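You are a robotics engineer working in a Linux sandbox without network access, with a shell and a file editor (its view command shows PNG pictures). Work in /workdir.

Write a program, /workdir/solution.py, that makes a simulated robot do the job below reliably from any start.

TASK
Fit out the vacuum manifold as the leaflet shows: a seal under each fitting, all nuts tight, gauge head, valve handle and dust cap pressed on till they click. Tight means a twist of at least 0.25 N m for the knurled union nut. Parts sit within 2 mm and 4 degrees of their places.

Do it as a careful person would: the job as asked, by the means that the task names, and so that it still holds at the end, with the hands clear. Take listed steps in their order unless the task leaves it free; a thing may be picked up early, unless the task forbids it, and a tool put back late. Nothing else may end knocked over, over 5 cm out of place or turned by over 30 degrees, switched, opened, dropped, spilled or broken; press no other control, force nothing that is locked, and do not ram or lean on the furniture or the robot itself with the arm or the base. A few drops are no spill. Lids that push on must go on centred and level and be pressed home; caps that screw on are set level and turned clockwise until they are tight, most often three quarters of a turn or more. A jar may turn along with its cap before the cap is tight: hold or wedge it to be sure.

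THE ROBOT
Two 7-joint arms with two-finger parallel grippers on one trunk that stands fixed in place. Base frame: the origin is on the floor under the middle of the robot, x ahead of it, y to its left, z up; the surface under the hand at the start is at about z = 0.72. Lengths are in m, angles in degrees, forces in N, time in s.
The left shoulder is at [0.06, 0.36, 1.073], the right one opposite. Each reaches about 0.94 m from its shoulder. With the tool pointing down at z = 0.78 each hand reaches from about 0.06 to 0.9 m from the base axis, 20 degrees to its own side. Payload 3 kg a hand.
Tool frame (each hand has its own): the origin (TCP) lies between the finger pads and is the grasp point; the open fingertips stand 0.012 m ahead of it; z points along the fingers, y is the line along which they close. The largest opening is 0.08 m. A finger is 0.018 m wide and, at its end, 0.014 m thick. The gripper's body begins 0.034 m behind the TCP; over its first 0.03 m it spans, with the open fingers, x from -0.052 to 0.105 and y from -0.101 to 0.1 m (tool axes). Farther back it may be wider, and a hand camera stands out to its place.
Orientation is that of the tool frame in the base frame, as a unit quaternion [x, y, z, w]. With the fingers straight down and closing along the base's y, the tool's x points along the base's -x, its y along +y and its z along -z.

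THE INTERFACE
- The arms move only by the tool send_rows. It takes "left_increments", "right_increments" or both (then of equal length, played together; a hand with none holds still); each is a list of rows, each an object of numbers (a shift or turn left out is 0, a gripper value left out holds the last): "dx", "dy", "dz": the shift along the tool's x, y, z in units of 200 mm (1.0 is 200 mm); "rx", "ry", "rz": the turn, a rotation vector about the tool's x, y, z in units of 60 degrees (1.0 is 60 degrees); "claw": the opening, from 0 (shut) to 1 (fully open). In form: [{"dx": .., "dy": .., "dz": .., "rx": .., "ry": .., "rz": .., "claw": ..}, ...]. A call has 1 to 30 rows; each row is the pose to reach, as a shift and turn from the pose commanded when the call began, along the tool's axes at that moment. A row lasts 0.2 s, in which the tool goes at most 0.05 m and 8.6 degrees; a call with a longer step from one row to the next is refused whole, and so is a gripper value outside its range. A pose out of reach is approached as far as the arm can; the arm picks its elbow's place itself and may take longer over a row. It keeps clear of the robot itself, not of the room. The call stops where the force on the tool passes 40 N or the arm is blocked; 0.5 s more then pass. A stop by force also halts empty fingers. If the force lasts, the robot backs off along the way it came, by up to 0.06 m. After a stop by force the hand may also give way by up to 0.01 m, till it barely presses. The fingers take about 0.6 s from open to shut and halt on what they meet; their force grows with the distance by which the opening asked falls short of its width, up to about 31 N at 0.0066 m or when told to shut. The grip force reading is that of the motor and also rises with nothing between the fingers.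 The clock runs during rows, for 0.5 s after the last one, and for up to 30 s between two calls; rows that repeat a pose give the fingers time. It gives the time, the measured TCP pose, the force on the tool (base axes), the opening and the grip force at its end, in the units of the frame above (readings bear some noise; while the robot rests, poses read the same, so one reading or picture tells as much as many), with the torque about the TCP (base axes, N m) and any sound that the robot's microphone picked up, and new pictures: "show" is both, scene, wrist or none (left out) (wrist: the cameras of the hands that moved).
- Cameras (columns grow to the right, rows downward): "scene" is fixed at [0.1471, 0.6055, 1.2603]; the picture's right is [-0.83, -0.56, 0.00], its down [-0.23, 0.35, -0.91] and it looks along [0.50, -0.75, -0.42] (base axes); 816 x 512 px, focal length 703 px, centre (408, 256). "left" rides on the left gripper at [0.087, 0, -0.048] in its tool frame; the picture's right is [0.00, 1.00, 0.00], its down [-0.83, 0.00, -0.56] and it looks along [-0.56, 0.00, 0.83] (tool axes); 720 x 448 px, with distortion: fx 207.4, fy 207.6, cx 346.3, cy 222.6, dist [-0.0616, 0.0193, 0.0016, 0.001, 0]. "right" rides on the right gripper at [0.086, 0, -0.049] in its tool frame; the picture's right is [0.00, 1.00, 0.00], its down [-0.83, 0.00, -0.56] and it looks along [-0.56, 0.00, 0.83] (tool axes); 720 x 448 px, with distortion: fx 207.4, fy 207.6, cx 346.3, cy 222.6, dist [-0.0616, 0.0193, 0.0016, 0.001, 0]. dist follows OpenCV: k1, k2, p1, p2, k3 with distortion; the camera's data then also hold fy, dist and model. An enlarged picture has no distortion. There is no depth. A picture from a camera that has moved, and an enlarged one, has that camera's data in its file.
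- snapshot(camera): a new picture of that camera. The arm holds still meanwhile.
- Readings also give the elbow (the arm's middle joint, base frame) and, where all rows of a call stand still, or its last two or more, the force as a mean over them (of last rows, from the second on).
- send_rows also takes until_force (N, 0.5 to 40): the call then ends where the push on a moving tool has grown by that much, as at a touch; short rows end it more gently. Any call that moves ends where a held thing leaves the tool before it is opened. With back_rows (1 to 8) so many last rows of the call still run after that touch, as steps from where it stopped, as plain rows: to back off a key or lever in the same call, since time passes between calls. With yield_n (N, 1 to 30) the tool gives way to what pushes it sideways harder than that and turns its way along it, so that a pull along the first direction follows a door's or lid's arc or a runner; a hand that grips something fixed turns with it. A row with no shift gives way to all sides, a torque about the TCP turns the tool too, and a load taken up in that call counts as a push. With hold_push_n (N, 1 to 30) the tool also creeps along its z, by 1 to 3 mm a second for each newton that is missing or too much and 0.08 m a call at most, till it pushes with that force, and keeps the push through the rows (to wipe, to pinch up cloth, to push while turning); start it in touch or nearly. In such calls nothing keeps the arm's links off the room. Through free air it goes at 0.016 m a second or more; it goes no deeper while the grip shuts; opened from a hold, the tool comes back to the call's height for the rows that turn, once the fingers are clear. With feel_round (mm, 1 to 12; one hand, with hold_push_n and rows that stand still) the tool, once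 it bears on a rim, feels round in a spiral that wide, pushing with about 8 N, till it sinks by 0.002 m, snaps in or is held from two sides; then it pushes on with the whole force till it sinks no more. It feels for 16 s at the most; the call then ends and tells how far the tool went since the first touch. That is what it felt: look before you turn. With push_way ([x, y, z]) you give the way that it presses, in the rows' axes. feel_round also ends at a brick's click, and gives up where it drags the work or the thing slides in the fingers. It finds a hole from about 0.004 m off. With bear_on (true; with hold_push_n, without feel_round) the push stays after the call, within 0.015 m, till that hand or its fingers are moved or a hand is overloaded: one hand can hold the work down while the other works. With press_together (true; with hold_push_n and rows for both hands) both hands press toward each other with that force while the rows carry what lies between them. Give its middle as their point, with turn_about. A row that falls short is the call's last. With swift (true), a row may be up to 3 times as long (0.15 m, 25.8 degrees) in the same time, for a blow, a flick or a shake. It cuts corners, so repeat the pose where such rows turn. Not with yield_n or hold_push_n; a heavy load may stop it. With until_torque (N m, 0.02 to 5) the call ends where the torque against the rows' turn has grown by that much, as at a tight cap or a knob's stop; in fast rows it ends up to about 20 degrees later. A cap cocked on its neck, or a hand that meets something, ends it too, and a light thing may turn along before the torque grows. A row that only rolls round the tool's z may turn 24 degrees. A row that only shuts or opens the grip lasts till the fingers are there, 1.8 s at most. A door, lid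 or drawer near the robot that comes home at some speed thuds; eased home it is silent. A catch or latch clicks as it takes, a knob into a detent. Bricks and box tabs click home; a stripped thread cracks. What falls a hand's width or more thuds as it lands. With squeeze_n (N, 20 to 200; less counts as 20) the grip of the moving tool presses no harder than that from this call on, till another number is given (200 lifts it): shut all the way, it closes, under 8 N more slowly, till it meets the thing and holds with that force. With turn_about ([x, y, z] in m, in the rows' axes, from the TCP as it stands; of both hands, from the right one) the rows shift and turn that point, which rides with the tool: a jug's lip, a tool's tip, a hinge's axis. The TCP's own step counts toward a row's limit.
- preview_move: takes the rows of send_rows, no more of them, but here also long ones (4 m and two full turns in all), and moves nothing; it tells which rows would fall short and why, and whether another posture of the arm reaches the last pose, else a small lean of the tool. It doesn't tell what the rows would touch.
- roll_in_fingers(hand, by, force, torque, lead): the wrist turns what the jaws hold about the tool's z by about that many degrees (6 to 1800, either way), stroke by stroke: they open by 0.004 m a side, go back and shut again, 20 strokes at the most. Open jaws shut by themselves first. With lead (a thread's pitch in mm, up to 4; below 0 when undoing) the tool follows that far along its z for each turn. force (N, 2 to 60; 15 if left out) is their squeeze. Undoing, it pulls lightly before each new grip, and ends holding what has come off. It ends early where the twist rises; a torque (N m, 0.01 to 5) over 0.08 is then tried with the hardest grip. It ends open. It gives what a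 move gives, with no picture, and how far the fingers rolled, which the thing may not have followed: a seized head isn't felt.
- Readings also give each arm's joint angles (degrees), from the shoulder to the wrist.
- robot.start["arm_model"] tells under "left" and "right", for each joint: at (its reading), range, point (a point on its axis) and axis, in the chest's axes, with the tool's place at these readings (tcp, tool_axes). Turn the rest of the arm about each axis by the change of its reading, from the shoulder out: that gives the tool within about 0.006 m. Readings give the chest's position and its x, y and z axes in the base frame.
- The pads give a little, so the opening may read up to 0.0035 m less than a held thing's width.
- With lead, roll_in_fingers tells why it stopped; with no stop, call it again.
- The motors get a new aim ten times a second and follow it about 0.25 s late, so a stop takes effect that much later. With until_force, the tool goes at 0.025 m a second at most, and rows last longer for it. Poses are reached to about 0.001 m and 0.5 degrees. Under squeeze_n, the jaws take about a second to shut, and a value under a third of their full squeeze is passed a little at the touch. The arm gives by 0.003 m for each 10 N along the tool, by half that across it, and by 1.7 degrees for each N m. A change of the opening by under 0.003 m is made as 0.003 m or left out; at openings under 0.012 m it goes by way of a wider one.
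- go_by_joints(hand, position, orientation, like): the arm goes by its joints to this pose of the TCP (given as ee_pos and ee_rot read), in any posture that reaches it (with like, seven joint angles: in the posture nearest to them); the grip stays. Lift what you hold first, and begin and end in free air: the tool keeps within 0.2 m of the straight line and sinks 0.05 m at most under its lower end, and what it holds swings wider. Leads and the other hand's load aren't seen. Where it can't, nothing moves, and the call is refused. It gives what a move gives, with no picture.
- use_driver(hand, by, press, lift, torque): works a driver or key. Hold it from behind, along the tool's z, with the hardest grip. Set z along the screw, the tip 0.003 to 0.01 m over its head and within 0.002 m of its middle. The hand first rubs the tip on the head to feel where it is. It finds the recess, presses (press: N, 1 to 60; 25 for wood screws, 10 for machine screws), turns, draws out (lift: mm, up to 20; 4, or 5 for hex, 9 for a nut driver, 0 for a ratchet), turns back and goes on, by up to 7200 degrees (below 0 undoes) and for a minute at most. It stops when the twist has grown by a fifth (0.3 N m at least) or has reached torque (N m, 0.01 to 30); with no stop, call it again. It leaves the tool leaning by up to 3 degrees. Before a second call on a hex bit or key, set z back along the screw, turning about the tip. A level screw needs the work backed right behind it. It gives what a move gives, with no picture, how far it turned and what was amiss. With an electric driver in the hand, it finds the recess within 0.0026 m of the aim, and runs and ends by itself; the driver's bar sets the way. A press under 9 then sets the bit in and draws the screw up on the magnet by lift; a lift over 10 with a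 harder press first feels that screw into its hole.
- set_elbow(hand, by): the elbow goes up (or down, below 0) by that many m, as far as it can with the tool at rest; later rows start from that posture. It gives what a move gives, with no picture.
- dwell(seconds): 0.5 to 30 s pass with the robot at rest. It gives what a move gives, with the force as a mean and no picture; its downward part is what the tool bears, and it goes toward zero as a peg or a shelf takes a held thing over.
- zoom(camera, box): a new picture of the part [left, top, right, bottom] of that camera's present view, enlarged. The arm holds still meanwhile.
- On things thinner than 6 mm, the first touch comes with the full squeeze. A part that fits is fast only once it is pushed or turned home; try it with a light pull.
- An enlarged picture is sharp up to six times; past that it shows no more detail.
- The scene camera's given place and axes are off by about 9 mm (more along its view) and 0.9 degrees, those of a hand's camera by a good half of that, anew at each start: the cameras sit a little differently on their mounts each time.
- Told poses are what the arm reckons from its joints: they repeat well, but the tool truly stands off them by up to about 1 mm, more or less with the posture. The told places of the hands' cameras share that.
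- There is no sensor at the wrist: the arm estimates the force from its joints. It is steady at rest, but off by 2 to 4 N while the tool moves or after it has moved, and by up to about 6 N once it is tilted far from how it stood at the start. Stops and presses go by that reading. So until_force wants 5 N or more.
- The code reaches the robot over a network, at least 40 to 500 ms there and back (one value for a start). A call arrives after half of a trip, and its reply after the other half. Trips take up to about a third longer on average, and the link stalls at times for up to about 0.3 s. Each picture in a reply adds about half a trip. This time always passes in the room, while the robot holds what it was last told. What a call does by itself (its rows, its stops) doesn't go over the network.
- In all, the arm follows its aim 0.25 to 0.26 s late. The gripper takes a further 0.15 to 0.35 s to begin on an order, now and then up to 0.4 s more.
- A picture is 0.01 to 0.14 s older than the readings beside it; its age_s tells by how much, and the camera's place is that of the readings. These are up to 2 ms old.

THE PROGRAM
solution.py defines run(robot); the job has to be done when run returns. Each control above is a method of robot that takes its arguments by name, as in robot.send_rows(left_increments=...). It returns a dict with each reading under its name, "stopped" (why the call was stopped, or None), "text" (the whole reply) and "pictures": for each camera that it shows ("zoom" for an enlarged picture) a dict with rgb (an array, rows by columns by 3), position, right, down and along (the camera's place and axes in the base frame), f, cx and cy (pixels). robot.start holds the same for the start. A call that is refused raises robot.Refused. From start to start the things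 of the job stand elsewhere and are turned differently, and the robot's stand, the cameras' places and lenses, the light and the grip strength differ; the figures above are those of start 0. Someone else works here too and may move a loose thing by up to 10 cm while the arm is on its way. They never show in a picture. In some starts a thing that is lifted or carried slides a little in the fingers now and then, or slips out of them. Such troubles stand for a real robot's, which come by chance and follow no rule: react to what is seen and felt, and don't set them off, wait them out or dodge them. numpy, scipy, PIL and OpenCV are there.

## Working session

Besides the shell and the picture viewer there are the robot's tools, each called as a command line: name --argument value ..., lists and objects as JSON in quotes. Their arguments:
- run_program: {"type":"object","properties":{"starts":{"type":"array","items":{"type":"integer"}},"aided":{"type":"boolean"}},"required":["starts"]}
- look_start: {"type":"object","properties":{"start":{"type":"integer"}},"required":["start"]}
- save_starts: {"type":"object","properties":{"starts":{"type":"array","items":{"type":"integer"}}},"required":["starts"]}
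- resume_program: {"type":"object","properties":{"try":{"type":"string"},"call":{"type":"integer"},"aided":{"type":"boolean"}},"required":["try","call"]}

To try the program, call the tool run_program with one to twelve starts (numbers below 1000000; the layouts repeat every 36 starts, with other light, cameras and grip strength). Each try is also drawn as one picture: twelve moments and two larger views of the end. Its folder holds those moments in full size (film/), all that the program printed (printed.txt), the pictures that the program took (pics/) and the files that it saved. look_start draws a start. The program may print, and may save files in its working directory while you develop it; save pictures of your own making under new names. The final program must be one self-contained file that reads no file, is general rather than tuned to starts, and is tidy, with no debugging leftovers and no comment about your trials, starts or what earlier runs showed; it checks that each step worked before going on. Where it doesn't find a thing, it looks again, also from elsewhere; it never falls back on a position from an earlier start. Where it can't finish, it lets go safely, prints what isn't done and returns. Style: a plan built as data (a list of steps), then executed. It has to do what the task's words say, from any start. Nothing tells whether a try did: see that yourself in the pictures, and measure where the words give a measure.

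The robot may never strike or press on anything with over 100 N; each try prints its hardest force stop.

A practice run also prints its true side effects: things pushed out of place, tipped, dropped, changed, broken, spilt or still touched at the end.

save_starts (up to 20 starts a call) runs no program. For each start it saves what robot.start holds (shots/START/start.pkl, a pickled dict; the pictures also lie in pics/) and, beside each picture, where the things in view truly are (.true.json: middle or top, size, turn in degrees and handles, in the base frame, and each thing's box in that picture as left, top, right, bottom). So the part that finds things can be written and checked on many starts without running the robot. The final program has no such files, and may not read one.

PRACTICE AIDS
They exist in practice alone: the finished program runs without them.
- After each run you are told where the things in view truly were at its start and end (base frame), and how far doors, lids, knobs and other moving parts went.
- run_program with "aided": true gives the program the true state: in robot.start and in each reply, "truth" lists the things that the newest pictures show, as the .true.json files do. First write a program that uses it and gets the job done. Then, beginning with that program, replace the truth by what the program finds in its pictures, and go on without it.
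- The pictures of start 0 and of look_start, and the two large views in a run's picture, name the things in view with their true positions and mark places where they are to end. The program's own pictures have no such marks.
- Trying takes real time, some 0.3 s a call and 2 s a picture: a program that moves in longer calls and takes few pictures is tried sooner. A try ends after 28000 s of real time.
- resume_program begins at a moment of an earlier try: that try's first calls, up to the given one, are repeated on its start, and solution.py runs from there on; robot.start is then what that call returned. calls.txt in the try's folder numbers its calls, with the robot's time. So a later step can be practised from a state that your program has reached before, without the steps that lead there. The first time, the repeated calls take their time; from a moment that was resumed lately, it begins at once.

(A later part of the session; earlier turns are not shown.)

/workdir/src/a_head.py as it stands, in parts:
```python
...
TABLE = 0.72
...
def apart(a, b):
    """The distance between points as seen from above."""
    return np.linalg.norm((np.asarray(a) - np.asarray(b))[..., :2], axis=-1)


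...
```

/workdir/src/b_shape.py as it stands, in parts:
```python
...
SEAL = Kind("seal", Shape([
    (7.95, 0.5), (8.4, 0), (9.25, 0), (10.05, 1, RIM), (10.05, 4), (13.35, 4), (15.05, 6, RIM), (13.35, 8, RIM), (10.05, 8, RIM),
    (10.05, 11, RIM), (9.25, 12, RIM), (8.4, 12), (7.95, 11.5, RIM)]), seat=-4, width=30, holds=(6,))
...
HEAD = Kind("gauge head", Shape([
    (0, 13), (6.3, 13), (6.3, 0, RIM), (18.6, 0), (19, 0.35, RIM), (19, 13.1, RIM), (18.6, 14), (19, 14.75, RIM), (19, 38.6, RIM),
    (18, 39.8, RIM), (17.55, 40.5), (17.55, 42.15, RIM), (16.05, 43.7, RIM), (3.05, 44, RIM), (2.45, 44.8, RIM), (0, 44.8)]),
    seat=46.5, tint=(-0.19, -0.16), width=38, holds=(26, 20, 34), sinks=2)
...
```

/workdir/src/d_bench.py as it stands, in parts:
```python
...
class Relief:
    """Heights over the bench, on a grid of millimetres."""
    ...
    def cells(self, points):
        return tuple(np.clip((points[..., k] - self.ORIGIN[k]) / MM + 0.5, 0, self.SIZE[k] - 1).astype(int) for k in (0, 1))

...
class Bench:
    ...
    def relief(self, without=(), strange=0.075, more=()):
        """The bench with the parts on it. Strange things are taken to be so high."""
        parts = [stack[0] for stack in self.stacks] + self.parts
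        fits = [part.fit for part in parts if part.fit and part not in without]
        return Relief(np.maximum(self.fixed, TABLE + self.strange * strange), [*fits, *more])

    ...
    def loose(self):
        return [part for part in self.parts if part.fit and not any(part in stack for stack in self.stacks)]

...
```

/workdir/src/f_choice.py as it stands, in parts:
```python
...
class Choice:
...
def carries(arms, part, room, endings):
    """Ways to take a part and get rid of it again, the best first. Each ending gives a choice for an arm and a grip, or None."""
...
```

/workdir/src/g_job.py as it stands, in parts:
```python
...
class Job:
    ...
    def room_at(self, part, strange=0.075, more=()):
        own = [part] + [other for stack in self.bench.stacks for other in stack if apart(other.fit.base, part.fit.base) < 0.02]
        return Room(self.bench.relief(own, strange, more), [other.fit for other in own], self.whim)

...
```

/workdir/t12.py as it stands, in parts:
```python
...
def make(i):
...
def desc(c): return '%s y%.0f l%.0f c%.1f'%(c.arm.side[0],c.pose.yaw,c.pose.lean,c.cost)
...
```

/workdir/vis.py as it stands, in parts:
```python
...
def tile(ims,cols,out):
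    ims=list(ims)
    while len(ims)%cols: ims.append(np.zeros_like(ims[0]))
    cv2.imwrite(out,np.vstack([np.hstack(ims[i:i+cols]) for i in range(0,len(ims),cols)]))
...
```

View /workdir/runs/017_start0/film.png

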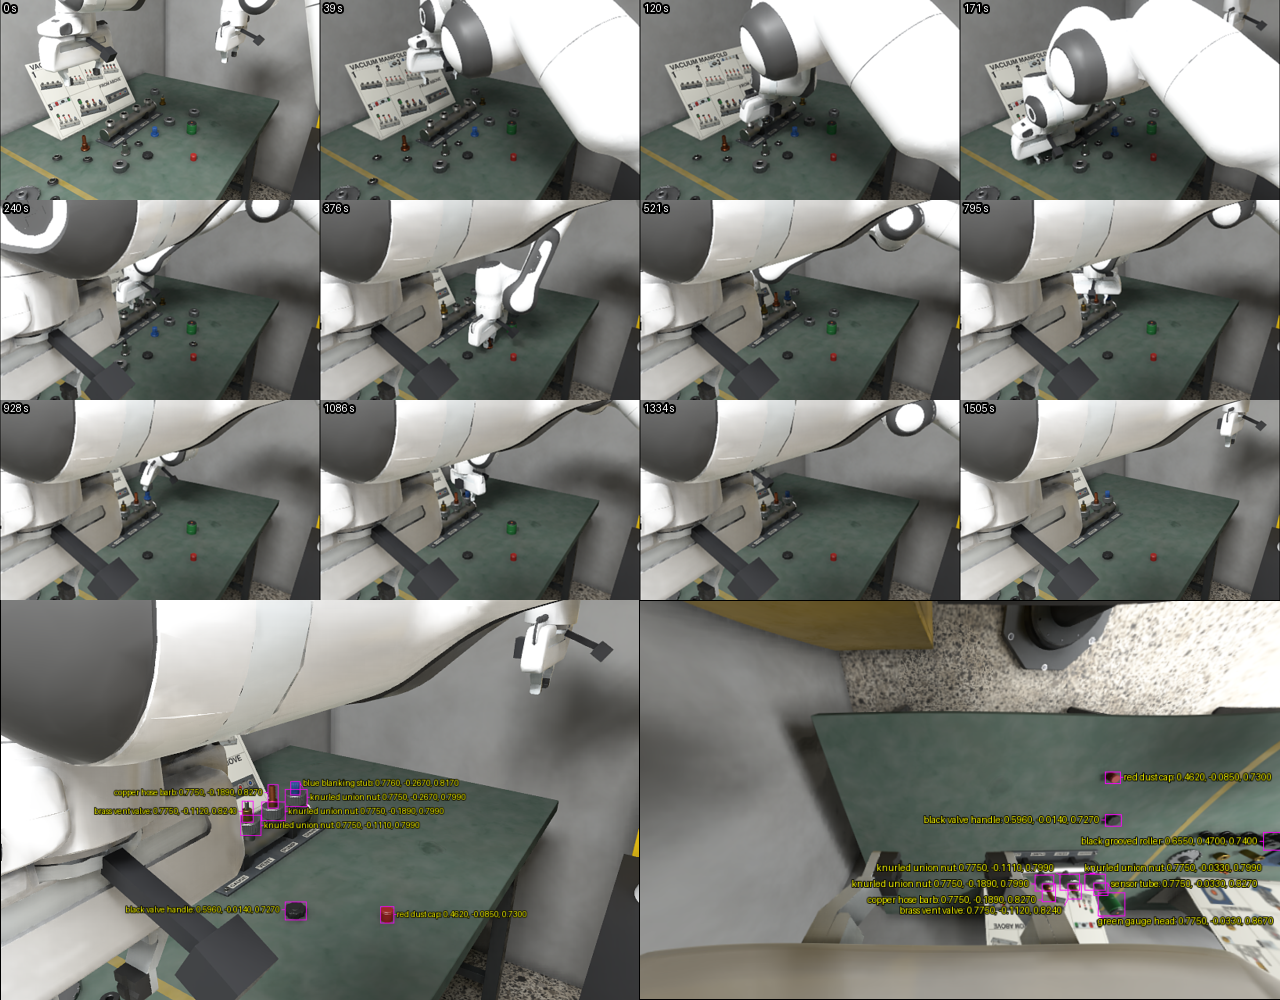

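```bash
cd /workdir; cat > lg.sh <<'EOF'
#!/bin/sh
cut -c1-210 "$1"/printed.txt | sed "s/stopped in row \([0-9]*\) ([a-z]* hand): the force on the tool changed by as much.*/TOUCH \1/; s/stopped in row \([0-9]*\) ([a-z]* hand): the torque grew.*/TORQUE \1/; s/\['until_[a-z]*'\]//; s/\[\]//; s/  */ /g; s/\[ /[/g; s/array//g"
EOF
chmod +x lg.sh; for r in 0 5; do ./lg.sh runs/017_start$r | awk '/STEP tighten/{t=1} /STEP set/{t=0} t' | awk '/STEP|Trying/{printf "\n%s\n",$0} /send r n1 /&&$0~/w 5/{match($0,/tz [-0-9.]*/); printf "(%s) ",substr($0,RSTART+3,RLENGTH-3)} /send . n[0-9]+ /&&$0!~/n1 /&&$0~/w 4/{match($0,/yaw [-0-9]*/); y=substr($0,RSTART+4,RLENGTH-4); match($0,/tz [-0-9.]*/); printf "%s%s:%s",y,($0~/TORQUE/?"T":""),substr($0,RSTART+3,RLENGTH-3)}'; done; echo; ./lg.sh runs/017_start0 | awk '/STEP set the union nut on port VENT/{t=1} t' | grep -v "send r n1 \|send r n[0-9]* z 81[49]\|send r n[0-9]* z 820" | head -60
```

```text
 461.3 STEP tighten the union nut on port GAUGE call 296
-48:-0.01(-0.11) -48:0.12(-0.01) -48:-0.04(-0.12) -26T:-0.36(-0.04) 
Trying to tighten the union nut on port GAUGE: row 2 steps farther than a row can; nothing moved.

 529.9 STEP tighten the union nut on port GAUGE call 330
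-48:-0.08(-0.06) 200T:-0.28(0.00) 187T:-0.07(-0.02) 189T:-0.13(-0.10) 164T:0.07(-0.08) 189T:-0.17(-0.07) 190T:-0.23(-0.19) 
Trying to tighten the union nut on port GAUGE: the nut on port GAUGE does not get tight.

 596.1 STEP tighten the union nut on port GAUGE call 370
-48:0.34(-0.06) 
 648.4 STEP tighten the union nut on port VENT call 409
42:0.11(0.03) 42:0.01(0.02) 42:0.06(-0.01) 42:-0.13(-0.10) 42:-0.01(-0.04) 42:-0.04(-0.10) 42:-0.07(-0.11) 42:-0.07(-0.17) 42:0.41(-0.05) 
 778.5 STEP tighten the union nut on port PUMP call 493
-60:0.04(0.02) -60:-0.04(-0.11) -60:0.00(-0.07) -9T:-0.10(0.01) 150T:-0.24(-0.08) 107T:-0.09(0.01) 170T:-0.35(-0.27) 
Trying to tighten the union nut on port PUMP: the nut on port PUMP does not get tight.

 865.3 STEP tighten the union nut on port PUMP call 534
164T:0.08(-0.01) 187T:-0.26(-0.14) 187T:-0.11(-0.20) 132T:0.43(-0.06) 
 962.3 STEP tighten the union nut on port SPARE call 608
42:0.04(0.05) 42:0.06(0.00) 42:-0.09(-0.05) 42:-0.04(-0.06) 42:-0.06(-0.07) 42:0.05(0.08) 42:-0.09(-0.07) 42:0.02(-0.03) 91T:0.04(0.07) 134T:0.21(0.03) 129T:0.03(-0.04) 104T:0.18(0.07) 128T:0.06(-0.03) 72T:-0.03(0.06) 
Trying to tighten the union nut on port SPARE: the nut on port SPARE does not get tight.

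1089.4 STEP tighten the union nut on port SPARE call 690
42:0.51(-0.08) 
 501.0 STEP tighten the union nut on port GAUGE call 355
-48:0.03(-0.09) -48:0.00(-0.11) -48:-0.04(-0.07) -48T:0.05(0.02) 188T:0.22(0.03) 189T:0.26(-0.01) 189T:0.06(-0.10) 
Trying to tighten the union nut on port GAUGE: the nut on port GAUGE does not get tight.

 573.0 STEP tighten the union nut on port GAUGE call 389
189T:0.07(0.12) -48:0.68(-0.05) 
 652.2 STEP tighten the union nut on port VENT call 449
42:0.06(0.00) 42:0.10(0.13) 42:0.11(0.01) 42:0.03(0.11) 42:-0.09(-0.10) 42:0.00(-0.01) 42:-0.03(-0.12) 42:0.19(0.03) 80T:0.19(0.14) 136T:0.09(0.06) 136T:-0.07(0.07) 109T:0.11(0.00) 77T:0.05(-0.03) 42:0.49(-0.04) 
 911.3 STEP tighten the union nut on port PUMP call 635
-60:0.11(0.01) -60:-0.01(0.01) -60:-0.07(-0.04) 3T:-0.02(0.13) 161T:-0.19(0.05) -60:0.23(0.02) 148T:-0.12(0.03) 
Trying to tighten the union nut on port PUMP: the nut on port PUMP does not get tight.

 995.9 STEP tighten the union nut on port PUMP call 675
-60:0.49(0.07) 
1097.0 STEP tighten the union nut on port SPARE call 753
42:0.09(0.05) 42:-0.11(-0.10) 42:-0.04(-0.01) 42:0.05(0.04) 42:0.11(0.11) 42:0.02(-0.13) 42:0.00(0.07) 42:-0.20(0.00) 92T:-0.21(-0.07) 123T:-0.02(0.04) 128T:0.54(0.12) 
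 610.6 STEP set the union nut on port VENT call 379
 610.6 carry union nut [656.5 -251.2 720. ] ax [0. 0. 1.] r y0 l0 c0.0 > r y30 l-0 c0.1 held [0. 0. 9.6] call 380
 615.0 inspect #58 ['0.51', '0.62'] (([656.1, -250.6, 720. ]), 0) err [0.1 0.4 0.4] tilt 0
 630.4 load #59 0.73 sh 0.90 moved [0.8 0.1 -0.8] turn 0.1 err [-1.1 -0.2 0.2] tilt 0
 630.4 pile #60 0.41 sh 0.88 [1. -0.2 0. ] seat z 813.2
 648.4 confirm #61 0.64 sh 0.75 [-0. -0.2 -0.3] tilt 0.1 err [-0.3 0.1 0.4] tilt 0
 648.4 STEP tighten the union nut on port VENT call 409
 661.3 send r n7 z 813.9 yaw 42 e [0.6 0.3 -0.1] f [1.6 2.6 1.3] tz 0.11 w 45.2 
 677.1 send r n7 z 813.9 yaw 42 e [0.8 0.8 -0.1] f [0.5 2.5 1. ] tz 0.06 w 45.5 
 716.7 send r n7 z 813.9 yaw 42 e [1. 0.6 -0.1] f [2.5 2.5 0.1] tz -0.07 w 45.2 
 730.0 confirm #62 0.62 sh 0.75 [-0.4 0. 0.4] tilt 0.1 err [-0.7 0.4 0.8] tilt 0
 730.0 STEP set the union nut on port PUMP call 454
 730.0 carry union nut [607.2 -375.2 720. ] ax [0. 0. 1.] r y-10 l0 c0.0 > r y0 l-0 c0.0 held [0. 0. 16.6] call 455
 736.3 inspect #63 ['0.52', '0.61'] (([606.9, -375. , 720. ]), 0) err [-0.1 -0. 0.4] tilt 0
 748.1 load #64 0.70 sh 0.90 moved [0.1 -0.3 -0.3] turn 0.1 err [-0.8 0.4 0.6] tilt 0
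 748.1 pile #65 0.45 sh 0.86 [1.3 -0.4 0. ] seat z 820.5
 776.0 send r n7 z 821.6 yaw 0 e [-0.2 0.4 5.1] f [-1.2 -1.8 2.1] tz -0.11 w 43.9 TOUCH 7
 778.5 confirm #66 0.64 sh 0.77 [-0.1 -0.3 0.1] tilt 0.2 err [-0.5 0. 0.8] tilt 0
 778.5 STEP tighten the union nut on port PUMP call 493
Trying to tighten the union nut on port PUMP: the nut on port PUMP does not get tight.
 865.3 STEP tighten the union nut on port PUMP call 534
 900.8 confirm #67 0.62 sh 0.76 [-0.1 -0.5 0.4] tilt 0.2 err [-0.5 -0.1 0.8] tilt 0
 900.8 STEP set the union nut on port SPARE call 561
 900.8 carry union nut [890.9 -489.1 720. ] ax [0. 0. 1.] r y-10 l20 c1.0 > r y20 l20 c0.8 held [0.2 0. 6.6] call 562
 911.0 inspect #68 ['0.32', '0.68'] (([890.3, -488.7, 720.8]), 0) err [0.6 -0.2 0.4] tilt 0
 927.8 load #69 0.68 sh 0.88 moved [0.2 -0.1 0.6] turn -0.1 err [-0.4 0.2 0.5] tilt 0
 927.8 pile #70 0.42 sh 0.96 [1.8 0. 0. ] seat z 811.5
 941.4 send r n6 z 831.5 yaw 20 e [0.9 -0.2 5.7] f [-2.6 -0.5 1.4] tz -0.11 w 44.9 TOUCH 6
 942.6 load #71 0.67 sh 0.88 moved [-0.4 0.1 -0.4] turn 0.0 err [-0.6 -0.2 0.3] tilt 0
 942.6 pile #72 0.43 sh 0.97 [1.6 0.1 0. ] seat z 811.0
 960.0 send r n8 z 811.5 yaw 20 e [-0.3 0.2 4.5] f [-0.7 -0.1 0.9] tz 0.07 w 45.2 TOUCH 8
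 962.3 confirm #73 0.64 sh 0.79 [-0.2 -0.3 0.1] tilt 0.2 err [-0.8 0. 0.8] tilt 0
 962.3 STEP tighten the union nut on port SPARE call 608
 975.1 send r n7 z 813.6 yaw 42 e [1.9 1.1 -0.4] f [7.7 2.6 0.7] tz 0.04 w 45.2 
 983.7 send r n7 z 813.6 yaw 42 e [1.3 0.7 -0.4] f [1.6 2.8 1.6] tz 0.06 w 45.2 
 991.5 send r n7 z 813.7 yaw 42 e [1.4 0.7 -0.3] f [1. 1.9 1.4] tz -0.09 w 44.2 
 998.9 send r n7 z 813.6 yaw 42 e [1. 0.3 -0.4] f [3.7 1.1 0.2] tz -0.04 w 45.5 
1008.0 send r n7 z 812.9 yaw 42 e [1.2 0.2 -1.1] f [1.1 0.4 0.3] tz -0.06 w 44.6 
1015.9 send r n7 z 813.4 yaw 42 e [1.7 1. -0.6] f [8.4 -0.7 0.6] tz 0.05 w 45.2 
1025.6 send r n7 z 812.9 yaw 42 e [1.9 0.7 -1.1] f [4. 1.2 0.8] tz -0.09 w 45.2 
1036.5 send r n7 z 813.6 yaw 42 e [0.8 0.3 -0.4] f [2.5 0.7 0.6] tz 0.02 w 43.9 
1046.8 send r n7 z 813.5 yaw 91 e [1. -1. -0.5] f [-2.9 -3.3 1. ] tz 0.04 w 43.9 TORQUE 6
1055.0 send r n7 z 813.6 yaw 134 e [0.7 0.6 -0.4] f [1.7 -3. 0.2] tz 0.21 w 44.6 TORQUE 4
1067.4 send r n7 z 813.9 yaw 104 e [0.9 0.4 -0.1] f [1.7 -0.2 2. ] tz 0.18 w 44.6 TORQUE 5
1086.1 send r n7 z 813.7 yaw 72 e [0.9 -0.5 -0.3] f [-2. -1.1 0.5] tz -0.03 w 44.6 TORQUE 7
Trying to tighten the union nut on port SPARE: the nut on port SPARE does not get tight.
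1089.4 STEP tighten the union nut on port SPARE call 690
1099.5 send r n7 z 813.7 yaw 42 e [0.2 -0.6 -0.3] f [-0.8 -0.7 -0.4] tz 0.51 w 44.2 
1101.5 confirm #74 0.63 sh 0.77 [-0.1 -0.2 0.3] tilt 0.0 err [-0.6 0.2 0.7] tilt 0
1101.5 STEP set the gauge head on port GAUGE call 700
1101.5 carry gauge head [548.6 -237.7 720. ] ax [0. 0. 1.] r y90 l0 c0.2 > r y0 l-0 c0.0 held [0. 0. 6.6] call 701
1106.4 inspect #75 ['0.79', '0.82'] (([547.7, -237.4, 720. ]), 0) err [-0.3 0.6 0.4] tilt 0
1124.8 load #76 0.70 sh 0.83 moved [0.1 -0.7 0. ] turn -0.0 err [-0.1 0. 0.3] tilt 0
1124.8 pile #77 0.61 sh 0.85 [-0.3 0. 0. ] seat z 871.7
1133.1 send r n8 z 874.5 yaw 0 e [0.6 -0.5 6.8] f [-0.6 -1.1 0.5] tz 0.01 w 37.3 TOUCH 8
1134.0 load #78 0.71 sh 0.83 moved [-0.5 0.4 -1. ] turn -0.1 err [-0.5 -0. 0.4] tilt 0
1134.0 pile #79 0.60 sh 0.85 [-0. -0.1 0. ] seat z 870.8
1142.4 send r n8 z 874.0 yaw -0 e [0.5 0.6 7.2] f [-1.8 -0.7 2.2] tz 0.03 w 37.3 TOUCH 8
1143.5 load #80 0.69 sh 0.84 moved [0.5 -0.2 1. ] turn 0.1 err [-0.3 -0.4 0.3] tilt 0
1143.5 pile #81 0.61 sh 0.84 [-0.4 -0.1 0. ] seat z 871.8
```

```bash
cd /workdir; cat > t13.py <<'EOF'
from t12 import *
ims=[]
for i in (8,17,21,22,31,34):
    j=make(i); b=j.bench
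    h=b.relief().heights; im=cv2.applyColorMap(np.clip(np.sqrt(np.maximum(h-TABLE,0)/0.27)*255,0,255).astype(np.uint8),cv2.COLORMAP_TURBO)
    for p in b.loose():
        if p.kind is SEAL or (i==34 and p.kind is HEAD):
            c=carries(j.arms,p,j.room_at(p),[lambda a,h:Choice(0,a,None,0)])
            if not c or c[0][0]>1.5:
                print(i,p.kind.name,p.fit.base,c and desc(c[0][1]),[round(float(apart(a.shoulder,p.fit.base)),3) for a in j.arms],b.ports[0])
                r,cc=Relief().cells(p.fit.base); cv2.circle(im,(int(cc),int(r)),22,(255,255,255),2)
    im=np.ascontiguousarray(im[400:900,520:1220][::-1,::-1]); im=cv2.resize(im,(525,375),interpolation=cv2.INTER_AREA); cv2.putText(im,str(i),(5,20),0,0.6,(255,255,255),2); ims.append(im)
tile(ims,3,'v/a.png')
EOF
python3 t13.py
```

```text
8 seal [ 0.896 -0.11   0.72 ] [] [0.873, 0.959] [ 0.8246 -0.0331  0.796 ]
17 seal [ 0.839 -0.208  0.72 ] r y0 l0 c1.9 [0.794, 0.964] [ 0.7748 -0.0322  0.796 ]
21 seal [0.895 0.117 0.72 ] [] [0.962, 0.87] [ 0.6753 -0.0319  0.796 ]
22 seal [ 0.614 -0.291  0.72 ] [] [0.558, 0.855] [ 0.6755 -0.0327  0.796 ]
31 seal [ 0.869 -0.115  0.72 ] [] [0.845, 0.938] [ 0.7746 -0.0325  0.796 ]
34 gauge head [ 0.904 -0.16   0.72 ] r y0 l28 c1.9 [0.867, 0.991] [ 0.8248 -0.0332  0.796 ]
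```

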